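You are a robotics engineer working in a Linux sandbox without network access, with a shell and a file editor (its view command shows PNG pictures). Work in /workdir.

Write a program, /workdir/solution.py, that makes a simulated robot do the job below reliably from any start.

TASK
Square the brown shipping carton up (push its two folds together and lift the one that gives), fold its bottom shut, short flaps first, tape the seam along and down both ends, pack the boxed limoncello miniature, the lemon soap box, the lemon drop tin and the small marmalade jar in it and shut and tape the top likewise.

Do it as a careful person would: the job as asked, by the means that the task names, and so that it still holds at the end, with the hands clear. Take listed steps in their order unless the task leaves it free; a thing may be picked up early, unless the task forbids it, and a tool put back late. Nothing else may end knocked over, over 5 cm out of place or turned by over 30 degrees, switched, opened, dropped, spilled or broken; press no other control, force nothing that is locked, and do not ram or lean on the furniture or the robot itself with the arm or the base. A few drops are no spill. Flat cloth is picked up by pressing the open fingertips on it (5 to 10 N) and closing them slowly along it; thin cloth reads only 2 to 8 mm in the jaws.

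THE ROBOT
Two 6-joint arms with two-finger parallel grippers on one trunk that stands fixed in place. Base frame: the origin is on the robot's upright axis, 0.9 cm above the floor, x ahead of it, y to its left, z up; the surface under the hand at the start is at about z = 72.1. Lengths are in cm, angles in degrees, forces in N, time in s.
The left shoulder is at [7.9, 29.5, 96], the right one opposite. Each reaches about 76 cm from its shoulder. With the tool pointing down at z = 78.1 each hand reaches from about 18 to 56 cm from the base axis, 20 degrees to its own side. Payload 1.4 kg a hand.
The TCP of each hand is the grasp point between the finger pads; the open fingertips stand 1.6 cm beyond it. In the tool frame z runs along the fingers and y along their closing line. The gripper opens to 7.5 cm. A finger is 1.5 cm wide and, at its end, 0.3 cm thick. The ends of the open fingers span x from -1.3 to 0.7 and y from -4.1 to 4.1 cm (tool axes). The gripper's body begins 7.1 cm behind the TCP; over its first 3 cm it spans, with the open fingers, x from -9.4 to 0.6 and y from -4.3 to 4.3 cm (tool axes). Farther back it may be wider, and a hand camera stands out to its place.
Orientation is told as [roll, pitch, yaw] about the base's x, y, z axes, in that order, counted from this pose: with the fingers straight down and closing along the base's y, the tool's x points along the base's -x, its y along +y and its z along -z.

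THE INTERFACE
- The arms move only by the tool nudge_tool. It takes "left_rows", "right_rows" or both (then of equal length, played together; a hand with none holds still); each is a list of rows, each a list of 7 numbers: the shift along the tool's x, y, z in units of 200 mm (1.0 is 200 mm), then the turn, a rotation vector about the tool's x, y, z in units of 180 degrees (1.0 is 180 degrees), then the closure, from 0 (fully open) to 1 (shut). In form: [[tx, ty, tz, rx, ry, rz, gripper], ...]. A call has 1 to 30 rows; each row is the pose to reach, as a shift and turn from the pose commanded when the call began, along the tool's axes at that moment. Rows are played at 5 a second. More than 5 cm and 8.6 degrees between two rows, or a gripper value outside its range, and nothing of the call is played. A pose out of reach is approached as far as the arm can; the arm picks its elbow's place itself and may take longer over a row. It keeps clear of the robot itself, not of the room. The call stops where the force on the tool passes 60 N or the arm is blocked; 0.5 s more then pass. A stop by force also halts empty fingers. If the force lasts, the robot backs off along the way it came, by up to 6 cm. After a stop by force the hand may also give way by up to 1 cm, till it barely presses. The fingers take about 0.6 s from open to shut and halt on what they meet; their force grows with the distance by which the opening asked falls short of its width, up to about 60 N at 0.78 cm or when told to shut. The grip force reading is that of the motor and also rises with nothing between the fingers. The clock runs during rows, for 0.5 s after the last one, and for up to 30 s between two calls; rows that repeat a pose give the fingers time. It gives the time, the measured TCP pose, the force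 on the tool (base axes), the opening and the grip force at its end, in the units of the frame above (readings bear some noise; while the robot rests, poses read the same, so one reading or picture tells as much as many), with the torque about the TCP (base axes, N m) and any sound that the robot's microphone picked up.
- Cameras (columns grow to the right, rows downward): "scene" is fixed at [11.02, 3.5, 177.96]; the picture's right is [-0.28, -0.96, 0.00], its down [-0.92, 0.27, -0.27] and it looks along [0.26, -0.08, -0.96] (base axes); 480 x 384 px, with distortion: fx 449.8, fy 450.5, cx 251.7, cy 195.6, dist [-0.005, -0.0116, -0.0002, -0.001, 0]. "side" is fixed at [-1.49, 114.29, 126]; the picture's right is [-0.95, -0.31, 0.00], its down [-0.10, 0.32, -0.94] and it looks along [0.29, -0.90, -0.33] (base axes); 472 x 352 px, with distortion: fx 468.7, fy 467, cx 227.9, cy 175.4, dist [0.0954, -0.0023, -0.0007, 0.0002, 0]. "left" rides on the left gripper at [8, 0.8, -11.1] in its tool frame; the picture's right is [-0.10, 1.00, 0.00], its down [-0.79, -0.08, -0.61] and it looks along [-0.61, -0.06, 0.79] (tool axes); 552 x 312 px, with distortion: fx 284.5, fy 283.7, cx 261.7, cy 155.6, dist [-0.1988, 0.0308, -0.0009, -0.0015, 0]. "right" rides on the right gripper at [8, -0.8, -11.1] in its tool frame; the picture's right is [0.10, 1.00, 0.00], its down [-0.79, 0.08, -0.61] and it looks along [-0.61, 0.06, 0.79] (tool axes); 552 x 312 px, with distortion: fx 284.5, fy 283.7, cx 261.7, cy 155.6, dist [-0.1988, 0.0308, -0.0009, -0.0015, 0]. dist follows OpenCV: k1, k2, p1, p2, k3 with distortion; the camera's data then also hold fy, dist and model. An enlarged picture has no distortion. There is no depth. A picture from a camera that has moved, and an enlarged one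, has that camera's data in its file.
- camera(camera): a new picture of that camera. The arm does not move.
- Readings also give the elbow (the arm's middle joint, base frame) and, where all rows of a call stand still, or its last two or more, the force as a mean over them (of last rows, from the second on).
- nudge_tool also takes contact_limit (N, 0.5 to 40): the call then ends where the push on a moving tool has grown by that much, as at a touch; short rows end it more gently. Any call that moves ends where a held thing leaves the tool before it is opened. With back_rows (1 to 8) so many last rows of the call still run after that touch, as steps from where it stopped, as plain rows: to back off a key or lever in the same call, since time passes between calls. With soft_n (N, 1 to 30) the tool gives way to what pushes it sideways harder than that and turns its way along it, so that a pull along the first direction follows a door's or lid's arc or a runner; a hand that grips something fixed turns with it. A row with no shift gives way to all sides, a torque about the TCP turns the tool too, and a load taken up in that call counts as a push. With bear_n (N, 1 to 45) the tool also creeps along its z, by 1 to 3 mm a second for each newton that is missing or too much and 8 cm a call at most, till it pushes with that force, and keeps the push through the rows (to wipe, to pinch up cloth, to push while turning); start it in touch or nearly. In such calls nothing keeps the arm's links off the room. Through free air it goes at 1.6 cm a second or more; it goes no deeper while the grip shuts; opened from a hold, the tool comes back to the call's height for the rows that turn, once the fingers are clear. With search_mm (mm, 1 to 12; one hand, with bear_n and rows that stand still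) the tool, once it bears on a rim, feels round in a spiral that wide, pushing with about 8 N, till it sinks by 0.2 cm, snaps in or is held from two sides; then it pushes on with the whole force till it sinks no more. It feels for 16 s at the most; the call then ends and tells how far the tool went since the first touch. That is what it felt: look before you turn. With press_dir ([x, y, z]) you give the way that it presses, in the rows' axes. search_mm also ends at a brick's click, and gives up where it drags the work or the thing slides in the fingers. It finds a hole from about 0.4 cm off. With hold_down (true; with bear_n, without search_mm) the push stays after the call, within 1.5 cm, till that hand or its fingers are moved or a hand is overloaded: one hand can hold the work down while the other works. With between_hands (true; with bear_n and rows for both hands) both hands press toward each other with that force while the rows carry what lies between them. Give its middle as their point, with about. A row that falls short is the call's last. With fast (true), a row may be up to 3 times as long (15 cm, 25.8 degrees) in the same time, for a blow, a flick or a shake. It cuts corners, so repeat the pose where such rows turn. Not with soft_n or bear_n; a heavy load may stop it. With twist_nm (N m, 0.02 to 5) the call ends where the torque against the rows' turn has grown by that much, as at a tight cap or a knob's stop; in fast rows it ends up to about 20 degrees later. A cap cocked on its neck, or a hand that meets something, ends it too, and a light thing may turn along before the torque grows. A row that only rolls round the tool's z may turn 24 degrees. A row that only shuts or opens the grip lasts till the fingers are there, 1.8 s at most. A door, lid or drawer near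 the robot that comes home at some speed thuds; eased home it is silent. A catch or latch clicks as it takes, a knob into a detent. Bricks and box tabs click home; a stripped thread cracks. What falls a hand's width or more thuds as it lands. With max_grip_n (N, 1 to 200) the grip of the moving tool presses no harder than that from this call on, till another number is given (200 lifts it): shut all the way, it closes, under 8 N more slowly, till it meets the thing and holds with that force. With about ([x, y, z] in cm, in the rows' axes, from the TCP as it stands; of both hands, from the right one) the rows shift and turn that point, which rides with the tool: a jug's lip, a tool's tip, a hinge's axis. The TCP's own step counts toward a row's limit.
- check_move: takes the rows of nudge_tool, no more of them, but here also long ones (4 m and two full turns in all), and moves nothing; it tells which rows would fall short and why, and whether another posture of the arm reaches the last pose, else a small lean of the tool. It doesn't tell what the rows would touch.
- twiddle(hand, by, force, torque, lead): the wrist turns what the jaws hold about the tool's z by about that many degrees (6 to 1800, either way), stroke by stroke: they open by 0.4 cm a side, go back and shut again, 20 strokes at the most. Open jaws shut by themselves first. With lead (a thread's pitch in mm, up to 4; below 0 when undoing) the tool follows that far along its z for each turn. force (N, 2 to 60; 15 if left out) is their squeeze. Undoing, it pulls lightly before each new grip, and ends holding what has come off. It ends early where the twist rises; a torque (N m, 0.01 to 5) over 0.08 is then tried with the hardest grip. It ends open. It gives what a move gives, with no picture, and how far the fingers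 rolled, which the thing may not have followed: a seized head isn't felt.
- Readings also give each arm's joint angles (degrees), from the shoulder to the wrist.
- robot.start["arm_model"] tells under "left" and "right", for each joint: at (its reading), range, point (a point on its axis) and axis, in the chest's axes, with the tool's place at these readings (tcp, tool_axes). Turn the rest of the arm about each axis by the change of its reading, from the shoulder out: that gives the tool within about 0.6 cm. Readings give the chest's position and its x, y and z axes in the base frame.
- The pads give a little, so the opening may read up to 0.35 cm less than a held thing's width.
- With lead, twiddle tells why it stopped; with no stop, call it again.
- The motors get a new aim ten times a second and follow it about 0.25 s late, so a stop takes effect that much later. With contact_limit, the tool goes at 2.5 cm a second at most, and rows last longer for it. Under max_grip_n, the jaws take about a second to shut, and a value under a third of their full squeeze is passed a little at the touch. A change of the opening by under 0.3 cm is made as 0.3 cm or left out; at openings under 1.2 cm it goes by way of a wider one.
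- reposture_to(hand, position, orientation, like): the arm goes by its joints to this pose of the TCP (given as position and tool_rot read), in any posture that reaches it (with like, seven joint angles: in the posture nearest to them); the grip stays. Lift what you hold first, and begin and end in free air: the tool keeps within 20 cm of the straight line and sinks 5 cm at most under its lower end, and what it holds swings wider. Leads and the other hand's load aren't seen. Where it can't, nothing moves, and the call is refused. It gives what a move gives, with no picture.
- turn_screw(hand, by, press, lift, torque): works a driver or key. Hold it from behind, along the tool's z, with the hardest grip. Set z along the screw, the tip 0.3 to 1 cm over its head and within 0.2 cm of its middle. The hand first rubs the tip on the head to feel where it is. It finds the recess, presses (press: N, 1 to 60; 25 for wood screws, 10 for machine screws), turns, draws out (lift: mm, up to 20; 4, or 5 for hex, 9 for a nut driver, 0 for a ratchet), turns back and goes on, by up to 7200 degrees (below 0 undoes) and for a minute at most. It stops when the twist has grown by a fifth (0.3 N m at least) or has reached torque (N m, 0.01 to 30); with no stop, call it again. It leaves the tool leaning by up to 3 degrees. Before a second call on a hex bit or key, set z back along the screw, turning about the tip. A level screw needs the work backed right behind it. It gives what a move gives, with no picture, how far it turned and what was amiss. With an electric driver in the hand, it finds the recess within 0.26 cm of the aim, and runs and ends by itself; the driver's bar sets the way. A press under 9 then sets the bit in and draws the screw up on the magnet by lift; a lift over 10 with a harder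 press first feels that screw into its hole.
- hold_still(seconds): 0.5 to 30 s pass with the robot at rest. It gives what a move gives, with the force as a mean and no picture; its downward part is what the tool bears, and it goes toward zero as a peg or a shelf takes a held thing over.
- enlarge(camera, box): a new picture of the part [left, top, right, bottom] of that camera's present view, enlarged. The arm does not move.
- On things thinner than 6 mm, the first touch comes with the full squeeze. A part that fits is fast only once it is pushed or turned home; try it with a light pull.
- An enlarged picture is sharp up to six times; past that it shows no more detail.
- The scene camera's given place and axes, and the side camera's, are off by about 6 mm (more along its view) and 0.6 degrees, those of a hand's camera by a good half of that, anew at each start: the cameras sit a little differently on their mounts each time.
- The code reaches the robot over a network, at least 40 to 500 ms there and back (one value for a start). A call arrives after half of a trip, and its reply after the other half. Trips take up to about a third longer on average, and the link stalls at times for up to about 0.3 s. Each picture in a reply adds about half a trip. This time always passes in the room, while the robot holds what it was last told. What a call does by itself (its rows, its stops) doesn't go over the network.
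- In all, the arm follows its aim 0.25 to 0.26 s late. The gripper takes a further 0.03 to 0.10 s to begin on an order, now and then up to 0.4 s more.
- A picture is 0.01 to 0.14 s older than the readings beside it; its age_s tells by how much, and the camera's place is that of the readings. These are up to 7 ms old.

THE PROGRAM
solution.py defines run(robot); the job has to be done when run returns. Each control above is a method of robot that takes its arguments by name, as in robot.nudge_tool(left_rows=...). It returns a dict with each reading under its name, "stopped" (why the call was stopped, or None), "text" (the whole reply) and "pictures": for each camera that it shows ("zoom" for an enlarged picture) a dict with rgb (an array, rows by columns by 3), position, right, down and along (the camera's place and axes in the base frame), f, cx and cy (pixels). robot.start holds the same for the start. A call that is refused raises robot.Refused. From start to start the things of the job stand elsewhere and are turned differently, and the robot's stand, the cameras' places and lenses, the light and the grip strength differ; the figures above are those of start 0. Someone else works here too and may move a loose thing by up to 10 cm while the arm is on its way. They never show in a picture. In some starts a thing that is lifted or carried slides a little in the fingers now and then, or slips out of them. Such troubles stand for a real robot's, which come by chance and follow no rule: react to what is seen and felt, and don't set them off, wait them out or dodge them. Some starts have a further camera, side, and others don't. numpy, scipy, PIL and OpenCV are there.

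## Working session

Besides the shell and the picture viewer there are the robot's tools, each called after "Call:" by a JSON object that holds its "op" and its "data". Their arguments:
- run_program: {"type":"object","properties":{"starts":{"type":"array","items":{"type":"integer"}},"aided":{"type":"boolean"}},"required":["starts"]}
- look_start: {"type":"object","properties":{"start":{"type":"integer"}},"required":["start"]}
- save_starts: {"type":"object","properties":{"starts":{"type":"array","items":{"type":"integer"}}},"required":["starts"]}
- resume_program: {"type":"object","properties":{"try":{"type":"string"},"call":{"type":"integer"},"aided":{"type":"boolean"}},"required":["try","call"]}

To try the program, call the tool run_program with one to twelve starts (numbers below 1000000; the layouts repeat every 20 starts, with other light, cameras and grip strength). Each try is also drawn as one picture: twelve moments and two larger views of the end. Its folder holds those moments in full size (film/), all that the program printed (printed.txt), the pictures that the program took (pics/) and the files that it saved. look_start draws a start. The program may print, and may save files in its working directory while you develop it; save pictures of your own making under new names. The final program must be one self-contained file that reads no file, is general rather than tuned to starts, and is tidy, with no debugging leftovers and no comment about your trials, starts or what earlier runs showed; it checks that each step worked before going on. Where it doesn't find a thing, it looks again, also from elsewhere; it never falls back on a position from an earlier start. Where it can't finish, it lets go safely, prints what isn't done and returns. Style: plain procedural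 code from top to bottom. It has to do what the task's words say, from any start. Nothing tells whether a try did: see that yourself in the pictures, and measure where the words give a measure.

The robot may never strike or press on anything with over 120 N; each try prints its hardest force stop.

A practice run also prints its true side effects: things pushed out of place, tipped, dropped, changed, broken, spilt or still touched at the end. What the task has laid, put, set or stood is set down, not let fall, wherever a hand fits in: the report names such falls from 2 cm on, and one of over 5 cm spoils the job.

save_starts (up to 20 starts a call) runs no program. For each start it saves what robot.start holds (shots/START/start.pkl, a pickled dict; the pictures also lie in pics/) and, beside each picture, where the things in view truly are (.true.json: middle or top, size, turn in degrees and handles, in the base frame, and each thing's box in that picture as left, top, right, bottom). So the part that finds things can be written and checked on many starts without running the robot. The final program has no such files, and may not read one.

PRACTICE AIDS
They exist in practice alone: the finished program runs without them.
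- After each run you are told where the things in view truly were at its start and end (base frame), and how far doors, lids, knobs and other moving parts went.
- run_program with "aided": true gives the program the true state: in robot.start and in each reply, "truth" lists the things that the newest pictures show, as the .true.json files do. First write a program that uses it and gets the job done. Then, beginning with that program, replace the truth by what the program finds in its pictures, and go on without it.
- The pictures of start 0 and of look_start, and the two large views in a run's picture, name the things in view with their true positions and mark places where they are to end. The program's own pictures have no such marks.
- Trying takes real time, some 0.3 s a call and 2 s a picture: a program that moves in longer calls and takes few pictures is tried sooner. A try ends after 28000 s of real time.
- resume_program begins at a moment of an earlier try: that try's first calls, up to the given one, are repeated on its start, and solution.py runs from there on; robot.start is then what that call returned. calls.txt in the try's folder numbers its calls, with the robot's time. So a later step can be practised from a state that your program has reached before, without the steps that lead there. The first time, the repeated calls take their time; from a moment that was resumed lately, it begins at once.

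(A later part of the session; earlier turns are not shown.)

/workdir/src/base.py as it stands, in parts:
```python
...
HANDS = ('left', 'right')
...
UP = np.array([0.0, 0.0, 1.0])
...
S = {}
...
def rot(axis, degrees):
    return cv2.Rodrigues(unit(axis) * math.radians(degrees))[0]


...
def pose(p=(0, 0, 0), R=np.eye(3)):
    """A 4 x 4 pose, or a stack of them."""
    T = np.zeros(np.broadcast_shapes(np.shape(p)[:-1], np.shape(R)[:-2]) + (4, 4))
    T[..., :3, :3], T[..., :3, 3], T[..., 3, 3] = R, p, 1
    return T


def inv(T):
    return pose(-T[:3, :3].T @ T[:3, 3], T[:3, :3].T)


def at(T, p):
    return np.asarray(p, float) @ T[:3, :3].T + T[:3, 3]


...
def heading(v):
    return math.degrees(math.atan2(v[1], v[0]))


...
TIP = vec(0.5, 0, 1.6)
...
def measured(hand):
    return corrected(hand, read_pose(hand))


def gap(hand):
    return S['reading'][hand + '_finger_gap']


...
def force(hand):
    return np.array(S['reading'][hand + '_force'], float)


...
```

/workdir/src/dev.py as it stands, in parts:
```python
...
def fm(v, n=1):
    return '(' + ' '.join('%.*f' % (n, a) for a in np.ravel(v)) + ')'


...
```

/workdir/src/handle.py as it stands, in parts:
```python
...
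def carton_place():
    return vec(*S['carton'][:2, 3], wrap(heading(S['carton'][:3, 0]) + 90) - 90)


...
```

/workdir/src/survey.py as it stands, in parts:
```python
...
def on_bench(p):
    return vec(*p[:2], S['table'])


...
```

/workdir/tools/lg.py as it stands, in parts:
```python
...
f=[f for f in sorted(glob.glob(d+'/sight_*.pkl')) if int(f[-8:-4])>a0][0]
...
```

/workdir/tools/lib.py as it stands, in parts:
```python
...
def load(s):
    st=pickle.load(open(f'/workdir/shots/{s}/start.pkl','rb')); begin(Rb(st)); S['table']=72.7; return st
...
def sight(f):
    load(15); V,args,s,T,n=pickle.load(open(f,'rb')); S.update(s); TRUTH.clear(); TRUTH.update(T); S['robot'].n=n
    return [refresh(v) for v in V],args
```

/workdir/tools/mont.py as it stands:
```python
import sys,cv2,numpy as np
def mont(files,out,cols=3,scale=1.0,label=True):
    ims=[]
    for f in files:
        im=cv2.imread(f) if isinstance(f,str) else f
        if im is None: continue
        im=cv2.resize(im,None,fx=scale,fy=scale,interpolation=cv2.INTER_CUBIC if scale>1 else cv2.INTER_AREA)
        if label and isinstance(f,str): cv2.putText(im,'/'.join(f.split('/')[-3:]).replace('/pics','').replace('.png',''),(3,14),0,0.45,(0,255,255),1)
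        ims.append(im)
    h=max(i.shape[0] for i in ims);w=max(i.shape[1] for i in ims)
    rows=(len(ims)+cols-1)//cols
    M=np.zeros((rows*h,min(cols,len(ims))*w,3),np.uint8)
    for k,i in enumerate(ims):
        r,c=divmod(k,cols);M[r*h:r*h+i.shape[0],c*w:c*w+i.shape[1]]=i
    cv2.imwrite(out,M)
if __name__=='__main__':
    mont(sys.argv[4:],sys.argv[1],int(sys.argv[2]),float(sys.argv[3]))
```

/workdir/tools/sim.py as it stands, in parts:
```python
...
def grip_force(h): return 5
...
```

```bash
cd /workdir; grep -v "pack_thing\|check every" runs/096_start2/log.txt | cut -c1-160; echo; grep -v "take \|close \|pack_thing" runs/097_start9/log.txt | cut -c1-200 | sed -n 10,16p; echo;  grep -v "take \|close \|pack_thing\|squaring pl\|hold \|CHECK" runs/098_start7/log.txt | cut -c1-135
```

```text
[408] lay_carton: (41 -23 -54) a87  sh0.70 | a87 
[426] carry r -0.1 3-9 to (39 -25 -69): (39 -25 -69) a87  sh0.56 WIDE12 | a87 
[447] pair (3 5 6) 13/13: (40 -25 -68) a87 (-29 -27) sh0.74 | a87 lt=-29 rt=-27
[466] carry r 2.3 0-9 to (43 -28 -80): (43 -28 -80) a87  sh0.78 | a87 
   limoncello right take -3.4 put -2.6 pitch -18
   limoncello left take -403.1 put 2.1 pitch 12
   limoncello right take -1.6 put 1.0 pitch -30
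   shove limoncello right 2.2 (0.8 -0.3) 22
   limoncello right take 0.1 put -0.1 pitch -12
   close limoncello 0.75 (0.2 0.1) 3
   [492] heard: crack | stopped in row 1 (right hand): the held thing left the tool; the commanded pose is now the measured one
   grip 3.70/3 at r (-0.34 -0.45 1.28)(0 -1 1)    [515] stopped in row 6 (right hand): the held thing left the tool; the commanded pose is now the measured one
   seek limoncello scene 0.49 (60.4 -7.4 73.0) 70 0.0 2
   seek limoncello right 0.71 (60.4 -7.9 73.0) 70 0.0 9
   limoncello right take -1.0 put -0.1 pitch -12
   limoncello left take -403.1 put 2.0 pitch 18
   limoncello right take 0.6 put 1.9 pitch -18
   close limoncello 0.56 (0.2 0.2) 0
   grip 3.29/5 at r (0.43 -1.26 2.41)(-1 -0 3) gap 3.00 at r (0.62 0.16 1.63)(-2 -2 6)
   seek limoncello scene 0.53 (35.8 5.8 72.1) 60 0.0 9
   seek limoncello left 0.60 (35.7 6.2 72.1) 57 0.0 9
   limoncello right take 2.0 put -0.1 pitch -12
   close limoncello 0.64 (0.2 0.2) 3
   grip 2.95/3 at r (-0.38 0.09 0.65)(0 0 -0) gap 2.95 at r (0.17 0.06 0.99)(-3 0 1)
   true limoncello (46.7 -24.9 72.6) in carton (-2.5 -4.8 -4.1) tilt 3 age 0
   soap box right take -2.1 put -1.9 pitch -30
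   soap box left take -403.5 put 2.0 pitch 12
   soap box right take -0.5 put -0.2 pitch -42
   close soap box 0.79 (-0.1 0.1) 3
   grip 5.28/4 at r (0.27 -0.07 0.43)(0 -0 1)    [671] stopped in row 1 (right hand): the held thing left the tool; the commanded pose is now the measured one
gap 5.11 at r (-0.62 0.00 0.93)(-0 1 2)
   soap box right take 1.8 put 0.6 pitch 18
   close soap box 0.76 (0.1 0.2) 3
   grip 5.09/6 at r (0.95 -0.23 0.71)(-1 -1 2) gap 5.09 at r (-0.94 0.00 1.13)(2 -2 -0)
   true soap box (40.9 -23.1 73.0) in carton (-5.3 -4.4 1.3) tilt 0 age 0
   jar right take 1.1 put 0.8 pitch -12
   close jar 0.65 (0.2 0.0) 60
   grip 5.50/17 at r (0.17 -0.43 1.32)(-0 1 -0) gap 5.47 at r (-0.52 0.07 1.89)(-5 1 5)
   true jar (42.4 -30.2 72.5) in carton (2.0 -4.9 0.9) tilt 5 age 0
   tin right take 1.9 put 1.2 pitch 6
   close tin 0.81 (0.1 0.2) 0
   grip 5.30/14 at r (-0.24 -0.54 0.29)(0 1 2) gap 5.30 at r (-0.69 -0.03 0.67)(-1 0 2)
   true tin (41.2 -23.3 76.0) in carton (-5.0 -1.4 0.8) tilt 0 age 0
CHECKPOINT 5 call 777 clock 1456.3
[796] carry r 2.4 0-9 to (40 -26 -83): (39 -26 -83) a87  sh0.77 | a87 
[806] bend: (40 -26 -82) a87 (28 -26) sh0.73 | a87 lt=28 rt=-27
[816] bend: (40 -27 -82) a88 (28 30) sh0.62 | a87 lt=28 rt=28
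[839] pair (3 6 6) 15/15: (40 -26 -82) a87 (62 61) sh0.64 | a87 lt=58 rt=61
[847] crease r 2.1/2.1: (40 -27 -81) a87  sh0.58 | a87 lt=58 rt=84
[873] bend: (40 -27 -82) a87 (24) sh0.75 | a87 ft=24 lt=88 rt=83
[892] carry r 2.4 0-9 to (38 -21 -51): (38 -21 -51) a87  sh0.74 | a87 lt=88 rt=83
[933] front (10 12) 16/16: (38 -20 -49) a88 (46 23) sh0.66 | a89 bt=45 ft=23
[966] back (2 8) 14/14: (37 -22 -52) a89 (25 45) sh0.74 | a89 bt=45 ft=24
[999] back (2 8) 14/14: (35 -23 -54) a89 (25 45) sh0.64 | a89 bt=45 ft=24
[1037] back (0 7) 13/13: (33 -25 -58) a89 (25 45) sh0.62 | a89 bt=44 ft=24
[1063] back (0 8) 13/13: (31 -26 -60) a89 (25 45) sh0.60 | a89 bt=44 ft=24
[1091] back (2 8) 13/13: (29 -27 -62) a89 (26 45) sh0.57 | a89 bt=44 ft=24
Trouble: the long top flaps do not stay folded
   FAILED [1091] fold_long_flaps:2000 < shut_top:2027
[1099] take_stock: (29 -27 -62) a89 (24 46) sh0.60 | a89 bt=44 ft=24
[1137] back (11 10) 14/14: (27 -27 -68) a89 (32 46) sh0.62 | a89 bt=44 ft=32
[1171] back (7 7) 13/13: (27 -28 -68) a89 (44 46) sh0.67 | a89 bt=44 ft=44 lt=87
CHECKPOINT 6 call 1172 clock 2018.5
[1181] slide_carton: (38 -22 -51) a89  sh0.79 | a89 lt=87
   close gun 0.69 (0.2 -0.2) 1
   gun grip 2.18
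   hold 3.0 share 0.71 aim 14.3 real 6.5 (61 42 92 -4 98 6)
   hold 2.9 share 1.00 aim 9.7 real 5.5 (40 58 62 33 44 -9)
   [1227] heard: snap
   tape 4 9 2 True 26
[1240] tape_end: (38 -22 -51) a89  sh0.94 | a89 
   seam (0.3 0.4 0.5 0.6 0.6 0.7 0.7 0.7 0.7)
CHECKPOINT 7 call 1249 clock 2216.6
   close gun 0.45 (0.3 -0.2) 154
CHECKPOINT 8 call 1268 clock 2251.8
The carton is packed, and taped at both ends.

   true limoncello (43.9 -23.0 71.8) in carton (-2.6 -4.8 -4.1) tilt 3 age 0
   grip 4.87/6 at l (0.89 -0.09 0.62)(1 1 2) gap 4.87 at l (-0.73 -0.00 0.61)(-1 1 -0)
   grip 4.87/11 at r (0.63 0.32 0.94)(2 0 2) gap 4.87 at r (-0.91 -0.11 1.23)(-2 -1 6)
   true soap box (37.8 -20.8 72.2) in carton (-5.8 -4.4 1.6) tilt 0 age 0
   grip 6.04/12 at r (-0.07 0.21 1.20)(2 2 1)    [815] heard: thud | stopped in row 8 (right hand): the held thing left the tool; the commanded pose is now the measured one
   [816] heard: crash
   seek jar scene 0.48 (68.5 -21.6 71.4) 0 0.0 2

   check every row is in reach
[259] push_folds: (48 -12 -111) a31  sh0.85 | a31 
[272] overbend: (45 -4 -113) a82  sh0.91 WIDE1 | a83 
[282] overbend: (45 -3 -113) a88  sh0.79 | a90 
[302] carry r 1.3 2-9 to (45 -3 -128): (46 -3 -127) a86  sh0.54 WIDE14 | a86 
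[323] carry r -0.1 0-9 to (45 -15 -45): (46 -16 -45) a86  sh0.52 WIDE8 | a84 
[333] bend: (46 -16 -45) a86 (31 -0) sh0.64 | a85 lb=28 rb=-1
[343] bend: (46 -15 -44) a85 (33 27) sh0.58 | a86 lb=28 rb=28
[374] pair (9 9 9) 8/17: (46 -15 -44) a85  sh0.58 WIDE5 | a86 lb=33 rb=32
[415] left (4 5) 16/16: (46 -16 -41) a89 (66) sh0.61 WIDE3 | a90 lb=33 rb=64
[438] right (2 4) 15/15: (46 -16 -40) a90 (66 67) sh0.56 | a91 lb=65 rb=64
[448] crease r 2.1/2.1: (46 -16 -40) a91  sh0.54 WIDE7 | a90 lb=84 rb=64
[457] crease r 2.1/2.1: (46 -17 -36) a87  sh0.55 WIDE6 | a88 lb=84 rb=103
[476] carry r 1.7 0-9 to (45 -15 -45): (45 -15 -45) a87  sh0.63 | a87 lb=84 rb=85
[514] back (5 12) 16/16: (45 -15 -46) a88 (50 0) sh0.61 | a88 bb=-1 fb=50 rb=86
[554] front (5 10) 16/16: (45 -16 -45) a88 (47 50) sh0.62 | a87 bb=46 fb=49
   gun move [-4.  0. 30.] room 10.3
   gun grip 2.18
   push 9.5
   [622] heard: snap
   tape 3 9 3 True 26
[635] tape_end: (45 -15 -44) a87  sh0.60 | a87 
   seam (0.4 0.5 0.5 0.6 0.6 0.7 0.7 0.8 0.7)
[661] lay_carton: (47 -14 -48) a88  sh0.63 | a87 
[682] carry l 1.1 2-9 to (47 -14 -48): (50 -12 -34) a87  sh0.59 WIDE8 | a88 
[705] pair (5 5 6) 13/13: (50 -13 -37) a87 (-21 -28) sh0.61 | a88 lt=-23 rt=-28
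[724] carry r 2.1 0-9 to (43 -22 -80): (42 -22 -81) a87  sh0.61 | a87 
   grip 3.82/6 at l (0.64 -0.06 0.84)(0 0 0) gap 3.82 at l (0.57 0.01 1.04)(-1 2 1)
   grip 3.82/5 at r (-0.16 0.16 0.60)(-0 0 0) gap 3.82 at r (0.23 0.39 1.20)(0 0 -1)
   true limoncello (46.2 -19.1 74.1) in carton (-2.5 -4.4 -4.2) tilt 0 age 0
   grip 5.06/12 at l (0.60 0.13 0.27)(-0 0 -1) gap 5.07 at l (0.55 0.01 0.56)(0 2 0)
   grip 5.06/12 at r (0.88 -0.47 0.95)(1 2 2) gap 5.06 at r (-0.83 -0.08 1.16)(-2 -0 3)
   true soap box (39.9 -17.1 74.1) in carton (-5.5 -4.4 1.7) tilt 0 age 0
   grip 6.05/16 at r (0.86 -0.65 1.82)(2 3 2) gap 5.97 at r (0.98 0.15 1.92)(-3 -0 3)
   true jar (41.4 -23.9 73.6) in carton (1.5 -4.9 1.2) tilt 5 age 0
   grip 5.60/12 at l (-0.03 0.74 0.42)(-1 0 2) gap 5.60 at l (-0.55 -0.35 0.67)(-1 0 1)
   grip 5.57/12 at r (0.17 -0.03 0.57)(-1 -0 3) gap 5.57 at r (-0.02 0.01 0.57)(-1 -1 1)
   true tin (40.3 -17.6 77.1) in carton (-5.0 -1.4 1.1) tilt 0 age 0
[998] carry l 2.3 0-9 to (42 -17 -83): (42 -17 -83) a88  sh0.66 | a87 
[1008] bend: (42 -17 -83) a87 (-19 29) sh0.70 | a87 lt=-21 rt=29
[1020] bend: (42 -16 -85) a87 (32 29) sh0.58 WIDE4 | a87 lt=28 rt=29
[1058] pair (5 5 7) 15/15: (42 -17 -84) a88 (62 66) sh0.61 | a87 lt=60 rt=64
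[1066] crease r 1.9/2.1: (42 -17 -84) a88  sh0.63 | a87 rt=87
[1092] bend: (42 -17 -85) a88 (24) sh0.62 | a87 ft=24 lt=88 rt=87
[1113] carry r 2.3 0-9 to (47 -13 -42): (48 -12 -41) a88  sh0.55 WIDE6 | a88 lt=88 rt=86
[1154] front (6 10) 16/16: (48 -12 -42) a88 (48 25) sh0.70 | a88 bt=49 ft=23 lt=88
[1187] back (4 10) 14/14: (48 -12 -42) a88 (29 48) sh0.70 | a88 bt=49 ft=26 lt=88
[1218] back (6 10) 13/13: (48 -12 -42) a88 (48 48) sh0.72 | a88 bt=49 ft=46 lt=88
   gun move [-2.  0. 10.] room 8.7
   gun grip 2.19
   [1285] heard: snap
   tape 4 9 3 True 26
[1298] tape_end: (48 -12 -42) a88  sh0.67 | a88 
   seam (0.5 0.5 0.5 0.6 0.7 0.7 0.7 0.8 0.8)
The carton is packed, and taped at both ends.
```

```bash
cd /workdir && cat tools/lg.py; cat > tools/lg2.py <<'E'
"""lg2.py RUN FROM TO [step]: fingertips (measured, aim-measured, force) in the frame of the carton as last seen before FROM"""
exec(open('/workdir/tools/lib.py').read())
d='/workdir/runs/'+sys.argv[1]; a0,b0=int(sys.argv[2]),int(sys.argv[3]); st=int((sys.argv[4:]or[1])[0])
sight(min(f for f in glob.glob(d+'/sight_*') if int(f[-8:-4])>a0))
K=S['carton']; C=pose(on_bench(K[:3,3]),rot(UP,heading(K[:3,0]))); print('carton',fm(carton_place()))
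for n,r,a in pickle.load(open(d+'/log.pkl','rb')):
    if a0<=n<=b0 and (n-a0)%st==0:
        S['reading']=r
        print(n,' | '.join(fm(at(inv(C)@measured(h),TIP))+fm(force(h)@C[:3,:3],0)+' %.2f/%.1f'%(gap(h),grip_force(h))*int(0.3<gap(h)<7.3) for h in HANDS if measured(h)[2,3]<S['table']+38),r.get('heard') or '')
E
python3 tools/lg2.py 096_start2 968 994; python3 tools/lg2.py 096_start2 484 500;python3 tools/lg2.py 097_start9 812 816; python3 tools/lg2.py 095_start9 788 790
```

```text
"""lg.py RUN FROM TO: tips (measured, aim, force) in the carton frame of the last sight before FROM"""
exec(open('/workdir/tools/lib.py').read())
import glob
d=glob.glob('/workdir/runs/%s*'%sys.argv[1])[0]; a0,b0=int(sys.argv[2]),int(sys.argv[3])
f=[f for f in sorted(glob.glob(d+'/sight_*.pkl')) if int(f[-8:-4])>a0][0]
load(15); S.update(pickle.load(open(f,'rb'))[2]); K=S['carton']
for n,r,a in pickle.load(open(d+'/log.pkl','rb')):
  if a0<=n<=b0:
    note(r); print(n,' | '.join(fm(at(inv(K)@measured(h),TIP))+fm(at(inv(K)@a[h],TIP))+fm(force(h)@K[:3,:3],0) for h in HANDS))
    if n==b0: print([fm((inv(K)@measured(h))[:3,[0,2]].T,2) for h in HANDS])
carton (36.6 -21.7 -51.9)
968 (-0.4 8.3 15.3)(-4 0 -0) | (0.4 -10.1 8.4)(1 -1 2) 
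969 (-0.3 7.0 15.3)(3 1 0) | (0.0 -8.3 8.3)(-1 -1 1) 
970 (-0.5 6.2 14.8)(4 -0 1) | (0.2 -8.1 8.3)(-0 -0 -1) 
971 (-0.4 5.9 14.8)(3 0 2) | (0.2 -8.2 8.3)(-0 -0 -0) 
972 (-0.1 5.9 14.6)(6 1 3) | (0.2 -8.2 8.3)(-1 -1 0) 
974 (-0.2 5.7 14.2)(3 2 1) | (0.2 -8.1 8.3)(1 -0 -0) 
976 (-0.2 5.3 13.5)(2 3 4) | (0.2 -8.0 8.3)(0 -1 -1) 
978 (-0.2 5.1 13.4)(9 5 4) | (0.3 -8.1 8.3)(-1 -2 -0) 
980 (-0.1 5.0 12.9)(5 5 5) | (0.2 -8.1 8.3)(-3 -3 1) 
982 (-0.1 5.4 12.2)(5 7 7) | (0.2 -8.1 8.3)(-2 -4 0) 
984 (-0.2 6.3 11.2)(1 6 8) | (0.1 -8.3 8.3)(0 -2 0) 
986 (-0.5 6.7 10.1)(-7 6 6) | (-0.0 -8.5 8.2)(1 -1 2) 
988 (-0.4 6.8 10.2)(-5 4 7) | (-0.0 -8.5 8.2)(-0 -2 1) 
990 (-0.4 6.8 10.3)(1 5 6) | (-0.1 -8.5 8.2)(0 -2 1) 
992 (-0.4 6.7 10.3)(-6 5 4) | (-0.1 -8.5 8.2)(1 -1 0) 
994 (-0.4 5.6 15.0)(-1 -1 -1) | (-0.1 -10.4 8.1)(1 -0 -0) 
carton (43.0 -28.1 -80.4)
485 (-16.8 17.9 10.2)(2 -4 0) 
487 (-17.3 19.8 8.5)(-1 2 1) 
488 (-17.2 19.7 6.1)(1 -5 -1) 
489 (-17.1 19.7 2.7)(-2 5 1) 
490 (-17.1 19.6 2.7)(2 -7 1) 
491 (-17.1 20.1 2.8)(-0 -4 1) 4.75/0.0 
492 (-17.2 20.0 2.7)(-2 3 1) 4.20/0.0 crack
493 (-17.1 20.1 2.2)(2 -5 1) 4.20/0.2 
494 (-17.1 19.7 2.2)(4 -11 1) 4.70/0.3 
495 (-17.0 19.9 2.2)(1 -1 1) 4.20/0.1 
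496 (-17.0 19.8 2.2)(-0 1 1) 4.70/0.1 
497 (-17.0 19.9 2.1)(-2 4 1) 4.10/0.2 
498 (-16.9 19.6 2.1)(-1 6 0) 4.61/0.1 
499 (-16.9 19.8 2.3)(-0 -1 0) 4.01/0.1 
500 (-17.0 19.5 1.9)(3 -7 0) 4.51/0.0 
carton (40.2 -26.3 -80.6)
812 (-34.4 13.8 2.1)(0 -1 0) 
813 (-34.4 13.7 2.1)(-2 2 1) 6.04/12.4 
814 (-34.2 13.5 8.4)(-6 10 -2) 6.04/12.3 
815 (-23.4 13.0 17.2)(-0 -0 0) 3.29/0.0 thud
816 (-23.4 12.9 17.1)(-0 0 -0) crash
carton (40.3 -26.2 -80.3)
788 (-34.3 14.0 2.5)(1 1 3) 5.82/13.8 
789 (-34.2 13.4 7.8)(-5 8 -2) 5.80/12.6 
790 (-24.1 12.8 16.7)(3 -7 -1) 2.86/0.0 thud
```

```bash
cd /workdir && python3 tools/lg2.py 095_start0 275 306 2; python3 tools/lg2.py 098_start7 1157 1183 2;  python3 tools/lg2.py 098_start7 1190 1214 2
```

```text
carton (44.3 -12.5 -44.8)
275 (0.6 9.4 22.1)(2 1 1) | (-0.4 -8.4 15.6)(0 -2 0) 
277 (0.4 8.1 22.8)(2 1 0) | (-0.2 -7.9 15.7)(0 -1 0) 
279 (0.2 6.4 23.0)(9 4 2) | (-0.3 -8.0 15.5)(0 -3 0) 
carton (47.5 -11.8 -42.1)
1157 (-0.5 6.7 15.8)(2 1 -0) | (0.5 -8.3 8.5)(-2 -3 -1) 
1159 (-0.4 5.7 15.3)(9 2 1) | (0.5 -8.3 8.5)(-0 -1 0) 
1183 (1.3 8.4 18.3)(-3 -1 -2) | (0.4 -10.2 8.2)(0 2 -0) 
carton (47.6 -11.9 -42.2)
1190 (-0.4 6.4 15.3)(8 1 2) | (0.3 -8.3 8.4)(-1 -1 0) 
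1192 (-0.2 5.4 15.2)(10 1 1) | (0.3 -8.2 8.5)(0 -1 -0) 
1214 (1.3 8.2 18.4)(7 0 1) | (0.4 -10.2 8.3)(1 1 -1) 
```

```bash
cd /workdir && sed -i "s/^for n,r,a in pickle.load(open(d+'\/log.pkl','rb')):/for n,r,a in pickle.load(open(d+'\/log.pkl','rb'))[::st]:/; s/ and (n-a0)%st==0//" tools/lg2.py; python3 tools/lg2.py 095_start0 279 306 2; python3 tools/lg2.py 098_start7 1159 1183 2;  python3 tools/lg2.py 098_start7 1192 1214 2
```

```text
carton (44.3 -12.5 -44.8)
279 (0.2 6.4 23.0)(9 4 2) | (-0.3 -8.0 15.5)(0 -3 0) 
282 (0.3 6.0 22.3)(4 6 2) | (-0.4 -8.3 15.3)(-0 -4 -2) 
286 (0.4 5.7 21.8)(4 9 5) | (-0.5 -8.4 15.3)(3 -4 0) 
290 (0.5 6.0 20.5)(3 10 8) | (-0.5 -8.4 15.3)(-1 -8 -1) 
294 (-0.1 6.5 18.8)(-5 8 8) | (-0.5 -8.5 15.5)(0 -5 -1) 
298 (-0.7 6.8 16.6)(0 6 5) | (-0.5 -8.8 15.5)(0 -4 3) 
302 (0.5 6.4 17.5)(8 6 1) | (-0.6 -9.2 15.3)(-2 -7 2) 
306 (0.5 5.7 23.2)(-9 -2 -3) | (-0.5 -10.4 15.2)(0 -0 0) 
carton (47.5 -11.8 -42.1)
1160 (-0.3 5.4 15.3)(6 3 2) | (0.6 -8.2 8.5)(-1 -0 1) 
1164 (-0.5 4.7 14.3)(-9 1 0) | (0.6 -8.1 8.6)(-1 -2 0) 
1168 (-0.5 4.4 13.1)(-3 5 4) | (0.6 -8.1 8.6)(-1 -2 1) 
1172 (-0.3 4.7 12.1)(-7 5 8) | (0.6 -8.1 8.5)(1 -3 1) 
1176 (-0.6 7.2 10.0)(4 6 10) | (0.5 -8.2 8.4)(-2 -3 -0) 
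1180 (-0.5 7.2 10.2)(3 7 7) | (0.5 -8.2 8.4)(-1 -1 0) 
1183 (1.3 8.4 18.3)(-3 -1 -2) | (0.4 -10.2 8.2)(0 2 -0) 
carton (47.6 -11.9 -42.2)
1192 (-0.2 5.4 15.2)(10 1 1) | (0.3 -8.2 8.5)(0 -1 -0) 
1195 (-0.2 4.7 14.5)(8 3 3) | (0.3 -8.1 8.4)(-0 -2 -0) 
1199 (-0.2 4.0 13.4)(3 3 4) | (0.3 -8.1 8.5)(-0 -2 1) 
1203 (-0.1 4.3 12.4)(3 4 9) | (0.3 -8.1 8.5)(1 -2 0) 
1207 (-0.3 3.7 10.6)(0 2 8) | (0.3 -8.2 8.4)(-3 -5 0) 
1211 (-0.3 3.7 10.4)(-4 2 6) | (0.4 -8.2 8.4)(-1 -0 1) 
1214 (1.3 8.2 18.4)(7 0 1) | (0.4 -10.2 8.3)(1 1 -1) 
```

```bash
cd /workdir && wc -l src/*.py && cat src/base.py
```

```text
   410 src/base.py
    93 src/close.py
   226 src/dev.py
   115 src/find.py
   396 src/handle.py
    76 src/main.py
   196 src/pack.py
   174 src/plan.py
   191 src/see.py
    95 src/spot.py
   171 src/square.py
   169 src/survey.py
   222 src/tape.py
  2534 total
import itertools
import math

import cv2
import numpy as np
from scipy import ndimage, optimize
from scipy.spatial.transform import Rotation

HANDS = ('left', 'right')
SIDE = {'left': 1.0, 'right': -1.0}
FEET = {hand: np.array([6, 30 * SIDE[hand], 96]) for hand in HANDS}
UP = np.array([0.0, 0.0, 1.0])
FINGERS_DOWN = np.diag([-1.0, 1.0, -1.0])
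FULL_GAP, BENCH_HEIGHT = 7.5, 72.6
S = {}


class Failed(Exception):
    """A step could not be done."""


class Slipped(Failed):
    """What a hand held has left it."""


# ---------------------------------------------------------------- poses

def vec(*a):
    return np.array(a, float)


def unit(v):
    v = np.asarray(v, float)
    return v / (np.linalg.norm(v) + 1e-12)


def rot(axis, degrees):
    return cv2.Rodrigues(unit(axis) * math.radians(degrees))[0]


def rotvec(R):
    return np.degrees(Rotation.from_matrix(R).as_rotvec())


def from_rotvec(v):
    return cv2.Rodrigues(np.radians(np.asarray(v, float)))[0]


def pose(p=(0, 0, 0), R=np.eye(3)):
    """A 4 x 4 pose, or a stack of them."""
    T = np.zeros(np.broadcast_shapes(np.shape(p)[:-1], np.shape(R)[:-2]) + (4, 4))
    T[..., :3, :3], T[..., :3, 3], T[..., 3, 3] = R, p, 1
    return T


def inv(T):
    return pose(-T[:3, :3].T @ T[:3, 3], T[:3, :3].T)


def at(T, p):
    return np.asarray(p, float) @ T[:3, :3].T + T[:3, 3]


def shifted(T, d):
    return pose(T[:3, 3] + d, T[:3, :3])


def turned(T, point, axis, degrees):
    R = rot(axis, degrees)
    return pose(point + R @ (T[:3, 3] - point), R @ T[:3, :3])


def axes(z, x):
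    """Rotation whose z is given and whose x is as near as possible to the given one."""
    z = unit(z)
    x = unit(np.asarray(x, float) - z * np.dot(x, z))
    return np.column_stack([x, np.cross(z, x), z])


def down(yaw=0.0):
    return rot(UP, yaw) @ FINGERS_DOWN


def heading(v):
    return math.degrees(math.atan2(v[1], v[0]))


def toward(degrees):
    return vec(math.cos(math.radians(degrees)), math.sin(math.radians(degrees)), 0)


def wrap(a, period=360.0):
    return (a + period / 2) % period - period / 2


def between(A, B, t):
    return pose(A[:3, 3] * (1 - t) + B[:3, 3] * t, A[:3, :3] @ from_rotvec(t * rotvec(A[:3, :3].T @ B[:3, :3])))


def apart(A, B):
    return np.linalg.norm(A[:3, 3] - B[:3, 3]), np.linalg.norm(rotvec(A[:3, :3].T @ B[:3, :3]))


# ---------------------------------------------------------------- the arms

JOINT_RANGE = np.array([[-148, 173], [-88, 118], [24, 175], [-88, 88], [2, 178], [-118, 118]], float)
UPPER_ARM, FOREARM, ELBOW_OFFSET, WRIST_LINK = 26.4, 25.22, 13.76, 7.4
JOINT_STIFFNESS = vec(80, 80, 80, 10, 10, 10)
MOST_LAG, MOST_GIVE = vec(4, 4, 4, 12, 12, 8), 32
TIP = vec(0.5, 0, 1.6)
SAG = vec(0, 2.5, 0.3, 4.5, 3, 0)
WRIST_IN_TOOL = vec(-4.4, 0, -16.63)


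def solve_arm(hand, T):
    """Joint angles, the least room to a joint's end (degrees) and points of the arm, for one tool pose or many."""
    side, foot = SIDE[hand], FEET[hand]
    x, y, z = T[..., :3, 0], T[..., :3, 1], T[..., :3, 2]
    wrist = T[..., :3, 3] + T[..., :3, :3] @ WRIST_IN_TOOL
    azimuth = np.arctan2(wrist[..., 1] - foot[1], wrist[..., 0] - foot[0])
    out = np.stack([np.cos(azimuth), np.sin(azimuth), 0 * azimuth], -1)
    across = np.stack([-out[..., 1], out[..., 0], out[..., 2]], -1)

    def way(angle):
        return out * np.sin(angle)[..., None] + UP * np.cos(angle)[..., None]

    lean = np.arcsin(np.clip((z * across).sum(-1), -1, 1))
    pitch = np.arctan2((z * out).sum(-1), z[..., 2]) % (2 * math.pi)
    shoulder = foot + 2 * out
    bend = wrist - WRIST_LINK * way(pitch)
    r, h = ((bend - shoulder) * out).sum(-1), bend[..., 2] - foot[2]
    span = np.hypot(r, h)
    knee = np.arccos(np.clip((span ** 2 - UPPER_ARM ** 2 - FOREARM ** 2) / (2 * UPPER_ARM * FOREARM), -1, 1))
    lift = np.arctan2(r, h) - np.arctan2(FOREARM * np.sin(knee), UPPER_ARM + FOREARM * np.cos(knee))
    back = way(pitch + math.pi / 2)
    roll = np.arctan2((back * y).sum(-1), (back * x).sum(-1))
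    knee = knee + math.radians(ELBOW_OFFSET)
    q = np.degrees(np.stack([-side * azimuth, lift, knee, pitch - lift - knee, math.pi / 2 + side * lean, side * roll], -1))
    ends = JOINT_RANGE + np.abs(S['offsets'][hand])[:, None] * (1, -1)
    room = np.minimum(np.minimum(q - ends[:, 0], ends[:, 1] - q).min(-1), 6 * (UPPER_ARM + FOREARM - span))
    elbow = shoulder + UPPER_ARM * way(lift)
    crook = elbow + 6 * way(lift + knee - math.pi / 2) + 3 * way(lift + knee)
    return q, room, np.stack([shoulder, elbow, crook, bend, bend - 5.5 * back, wrist - 6 * back, wrist], -2)


ARM_CHAIN = np.array([(1 - t) * np.eye(7)[a] + t * np.eye(7)[b] for a, b, ts in (
    (0, 1, (0.4, 0.6, 0.8, 1)), (2, 3, (0, 0.2, 0.4, 0.6, 0.8, 1)), (4, 5, (0.3, 1)), (5, 6, (1,))) for t in ts])
ARM_RADII = vec(3.8, 3.8, 4, 4.8, 4.2, 3.6, 3.4, 3.4, 3.6, 4.2, 3, 3.7, 3.5)
PLATE = (pose((4, 0, 82.2)), vec(12, 42, 3.3))


FINGER = np.array([(0.45, 1.4, 0.2), (0.3, 0, 0.3), (-1, 0, 0.3), (-1.8, -0.9, 0.4), (0.1, -1.8, 0.55), (-2.6, -1.8, 0.55), (-0.1, -2.8, 0.7),
                   (-3.6, -2.8, 0.7), (-0.3, -3.8, 0.9), (-2.3, -3.8, 0.9), (-4.6, -3.8, 0.9), (-6.3, -5, 1), (-0.5, -6, 1.2), (-3, -6, 1.2),
                   (-5.6, -6, 1.2), (-8.2, -6.2, 1.2)])
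PALM = 2 * len(FINGER)


def hand_balls(hand, opening):
    """Balls (tool frame, with radius) that cover the hand: the fingers from their tips on, then from PALM on the rest."""
    balls = [(x, s * (opening / 2 + 0.8 * r), z, r) for x, z, r in FINGER for s in (1, -1)]
    balls += [(x, y, -7.8, 1.2) for x in (-0.5, -4.4, -8.3) for y in (-3.4, 0, 3.4)]
    balls += [(-4.4, 0, -10.5, 3.1), (-4.4, 0, -13.5, 3.1), (-8, 0, -9.8, 1.6)]
    balls += [(x, 0.8 * SIDE[hand], -12.4, r) for x, r in ((1, 0.9), (3.5, 0.9), (6, 0.9), (9, 2.0))]
    return np.array(balls)


def arm_balls(hand, T, opening, held=None):
    """Room to the joints' ends, and middles and radii of balls that cover hand, load and arm."""
    _, room, points = solve_arm(hand, T)
    local = hand_balls(hand, opening)
    if held is not None:
        local = np.vstack([local, held])
    middles = local[:, :3] @ np.swapaxes(T[..., :3, :3], -1, -2) + T[..., None, :3, 3]
    return room, np.concatenate([middles, ARM_CHAIN @ points], -2), np.r_[local[:, 3], ARM_RADII]


def ball_distances(a, b):
    return np.sqrt(np.abs((a ** 2).sum(-1)[..., None] + (b ** 2).sum(-1)[..., None, :] - 2 * a @ np.swapaxes(b, -1, -2).copy()))


def arms_apart(left, right):
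    (_, ours, radii), (_, theirs, _) = arm_balls('left', left, S['gap']['left']), arm_balls('right', right, S['gap']['right'])
    return (ball_distances(ours, theirs) - radii - radii[:, None]).min((-2, -1))


def box_distance(points, box):
    """How far points are outside a box (pose, half sizes); inside it, below zero."""
    T = np.asarray(box[0], points.dtype)[..., None, :3, :]
    x, y, z = (points[..., k] - T[..., k, 3] for k in range(3))
    a, b, c = (np.abs(x * T[..., 0, k] + y * T[..., 1, k] + z * T[..., 2, k]) - float(box[1][k]) for k in range(3))
    return np.sqrt(np.maximum(a, 0) ** 2 + np.maximum(b, 0) ** 2 + np.maximum(c, 0) ** 2) + np.minimum(np.maximum(np.maximum(a, b), c), 0)


def tool_pose(hand, q):
    """The tool pose at these joint angles, for one set or many."""
    side = SIDE[hand]
    q = np.radians(q)[..., None]
    out = np.cos(q[..., 0, :]) * vec(1, 0, 0) - side * np.sin(q[..., 0, :]) * vec(0, 1, 0)
    across = np.cross(UP, out)
    upper, fore, link = [out * np.sin(a) + UP * np.cos(a) for a in (
        q[..., 1, :], q[..., 1:3, :].sum(-2) - math.radians(ELBOW_OFFSET), q[..., 1:4, :].sum(-2))]
    wrist = FEET[hand] + 2 * out + UPPER_ARM * upper + FOREARM * fore + WRIST_LINK * link
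    z = link * np.sin(q[..., 4, :]) - side * across * np.cos(q[..., 4, :])
    back = np.cross(across, link)
    x = back * np.cos(q[..., 5, :]) - side * np.cross(z, back) * np.sin(q[..., 5, :])
    R = np.stack([x, np.cross(z, x), z], -1)
    return pose(wrist - R @ WRIST_IN_TOOL, R)


def eased(hand, T):
    """The poses, with the fingers tilted away from the shoulder as far as it takes to reach them with room to spare."""
    out = (T[..., :3, 3] - FEET[hand]) * vec(1, 1, 0)
    axis = np.cross(out, UP) / np.linalg.norm(out, axis=-1, keepdims=True)
    for _ in range(5):
        tilt = np.clip(0.5 * (9 - solve_arm(hand, T)[1]), 0, 6)[..., None] * axis
        T = pose(T[..., :3, 3], Rotation.from_rotvec(tilt.reshape(-1, 3), degrees=True).as_matrix().reshape(T[..., :3, :3].shape) @ T[..., :3, :3])
    return T


def jacobian(hand, q, point):
    """How far a point of the tool moves (m) for a radian of each joint."""
    T = tool_pose(hand, q[..., None, :] + np.eye(7, 6) * math.degrees(1e-3))
    places = T[..., :3, :3] @ point + T[..., :3, 3]
    return (places[..., :6, :] - places[..., 6:, :]) * 10


def corrected(hand, T, sense=1):
    """The true pose for one that the motors read; with sense -1, the reverse."""
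    q = solve_arm(hand, T)[0]
    return tool_pose(hand, q + sense * (S['offsets'][hand] - SAG * jacobian(hand, q, vec(-3, 0, -10))[..., 2]))


def within_range(hand, q):
    return tool_pose(hand, np.clip(q, *(JOINT_RANGE + (np.abs(S['offsets'][hand]) + 2)[:, None] * (1, -1)).T))


def off_plate(hand, T):
    _, middles, radii = arm_balls(hand, T, S['gap'][hand])
    return (box_distance(middles, PLATE) - radii).min(-1) >= 1.8


def reachable(hand, T):
    return (solve_arm(hand, T)[1] >= 1) & off_plate(hand, T)


def within_reach(hand, path):
    """The nearest poses that the arm can take."""
    T = np.array(path)
    for k in range(7):
        T[:, :3, 3] += np.outer(~off_plate(hand, T), (0.5 * (k > 2), 0, 0.5))
        T = within_range(hand, solve_arm(hand, T)[0])
    if np.abs(T - path).max() > 4 or not reachable(hand, T).all():
        print('   unreachable', *[(fm(T[:3, 3]), fm(solve_arm(hand, T)[0], 0), '%.0f' % solve_arm(hand, T)[1]) for T in path if not reachable(hand, T)][-1:])  #dev
        raise Failed('the %s hand cannot reach where it should go' % hand)
    return T


def utmost(hand, T, *pushes):
    """The aim under which the soft arm, held at T, exerts as much as it can of these (force, point of the tool) pairs; and that share."""
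    q = solve_arm(hand, T)[0]
    give = np.degrees(sum(jacobian(hand, q, point) @ push for push, point in pushes) / JOINT_STIFFNESS)
    whole = np.linalg.norm([give[..., 1:4].sum(-1), np.abs(give[..., 0]) + np.abs(give[..., 4]), give[..., 5]], axis=0)
    share = MOST_GIVE / np.maximum(np.maximum(whole, 1.3 * np.abs(give).max(-1)), MOST_GIVE)
    while True:
        aim = within_range(hand, q + share[..., None] * give)
        too_much = (share > 0) & ~reachable(hand, aim)
        if not too_much.any():
            return aim, share
        share = np.maximum(share - 0.1 * too_much, 0)


def pressing(hand, T, *pushes):
    return utmost(hand, T, *pushes)[0]


def note(reply):
    """Keeps the readings of a reply."""
    if 'left_position' in reply:
        S['reading'] = reply
    S['heard'] = S.get('heard', '') + str(reply.get('heard') or '')
    return reply


def read_pose(hand):
    r = S['reading']
    turn = Rotation.from_euler('xyz', r[hand + '_tool_rot'], degrees=True).as_matrix()
    return pose(r[hand + '_position'], turn @ FINGERS_DOWN)


def measured(hand):
    return corrected(hand, read_pose(hand))


def gap(hand):
    return S['reading'][hand + '_finger_gap']


def grip_force(hand):
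    return S['reading'][hand + '_finger_force']


def force(hand):
    return np.array(S['reading'][hand + '_force'], float)


def falls_short(reply):
    return 'short by' in reply['text']


def take_bearings(hand):
    """Makes the pose that a hand is in its commanded pose."""
    S['aim'][hand], S['sent'][hand] = measured(hand), read_pose(hand)
    try:
        note(S['robot'].reposture_to(hand=hand, position=S['reading'][hand + '_position'], orientation=S['reading'][hand + '_tool_rot']))
    except S['robot'].Refused as refusal:
        print('The', hand, 'arm stays as it is:', refusal)


def load_missing(hand):
    return S['held'][hand] is not None and min(gap(hand), grip_force(hand)) < 1.2


def check_loads():
    """A thing that has only settled in the fingers is gripped again after a moment; otherwise it has slipped out."""
    for hand in filter(load_missing, HANDS):
        note(S['robot'].hold_still(seconds=1.5))
        if load_missing(hand):
            S['held'][hand] = None
            raise Slipped('a thing slipped out of the %s hand' % hand)


def play(paths, gaps=None, **options):
    """Plays tool poses (base frame, five a second)."""
    count = max(len(p) for p in paths.values())
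    gaps = {hand: (gaps or {}).get(hand, S['gap'][hand]) for hand in paths}
    paths = {hand: within_reach(hand, path)[np.minimum(np.arange(count), len(path) - 1)] for hand, path in paths.items()}
    for first in range(0, count, 30):
        aims, rows = {hand: path[first:first + 30] for hand, path in paths.items()}, {}
        for hand, aim in aims.items():
            steps = inv(S['sent'][hand]) @ corrected(hand, aim, -1)
            closure = np.full(len(aim), np.clip(1 - gaps[hand] / FULL_GAP, 0, 1))
            rows[hand + '_rows'] = np.column_stack([steps[:, :3, 3] / 20, rotvec(steps[:, :3, :3]) / 180, closure]).tolist()
        if arms_apart(*(aims.get(hand, S['aim'][hand]) for hand in HANDS)).min() < 8 and falls_short(S['robot'].check_move(**rows)):
            raise Failed('the arms would meet')
        for hand, aim in aims.items():
            S['aim'][hand], S['sent'][hand], S['gap'][hand] = aim[-1], corrected(hand, aim[-1], -1), gaps[hand]
        reply = note(S['robot'].nudge_tool(**rows, **options))
        if reply['stopped'] or falls_short(reply):
            for hand in paths:
                S['aim'][hand], S['sent'][hand] = measured(hand), read_pose(hand)
                if not reply['stopped']:
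                    take_bearings(hand)
            if 'left the tool' not in reply['text']:
                raise Failed('a hand met something')
            check_loads()
            done = first + min(np.linalg.norm(aim - S['aim'][hand], axis=(1, 2)).argmin() for hand, aim in aims.items())
            return move(wait=2, **{hand: list(path[done:]) for hand, path in paths.items()})
        check_loads()


def move(speed=15.0, turn_speed=40.0, gaps=None, wait=0, options=None, **goals):
    """Takes one hand or both together along straight lines through the given poses."""
    goals = {hand: g if isinstance(g, list) else [g] for hand, g in goals.items()}
    paths = {hand: [] for hand in goals}
    last = {hand: S['aim'][hand] for hand in goals}
    for k in range(max(len(g) for g in goals.values())):
        ends = {hand: g[min(k, len(g) - 1)] for hand, g in goals.items()}
        lengths = [apart(last[hand], ends[hand]) for hand in goals]
        n = max(1, *(math.ceil(max(d * 5 / speed, a * 5 / turn_speed) - 1e-6) for d, a in lengths))
        for hand in goals:
            paths[hand] += [between(last[hand], ends[hand], (i + 1) / n) for i in range(n)]
        last = ends
    for hand in goals:
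        paths[hand] += [last[hand]] * wait
    play(paths, gaps, **(options or {}))


def follow(speed=6.0, **paths):
    """Goes through the poses one by one, each time aiming ahead by as much as the soft joints last fell short."""
    lag = {hand: np.zeros(6) for hand in paths}
    for step in zip(*paths.values()):
        move(speed, **{hand: within_range(hand, solve_arm(hand, T)[0] + lag[hand]) for hand, T in zip(paths, step)})
        for hand in paths:
            lag[hand] = np.clip(solve_arm(hand, S['aim'][hand])[0] - solve_arm(hand, measured(hand))[0], -MOST_LAG, MOST_LAG)


def grip(wait=3, options=None, **gaps):
    play({hand: [S['aim'][hand]] * wait for hand in gaps}, gaps, **(options or {}))


def release(hand, opening, way_out):
    """Lets the arm go slack, so that it won't jump, then opens the jaws and draws the hand away."""
    move(speed=6, **{hand: between(S['aim'][hand], measured(hand), 0.8)})
    S['held'][hand] = None
    grip(**{hand: min(opening, FULL_GAP)})
    move(speed=8, options={'max_grip_n': 200}, **{hand: list(way_out)})


def begin(robot):
    S.clear()
    S['robot'] = robot
    note(robot.start)
    S['offsets'] = {hand: np.zeros(6) for hand in HANDS}
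    S['mounts'] = {camera: np.eye(4) for camera in HANDS + ('scene',)}
    S['sent'] = {hand: read_pose(hand) for hand in HANDS}
    S['aim'] = {hand: measured(hand) for hand in HANDS}
    S['gap'] = {hand: FULL_GAP for hand in HANDS}
    S['held'] = {hand: None for hand in HANDS}
    S.update(things={}, poses={}, sizes={}, folds={}, table=BENCH_HEIGHT, taped=None)
```

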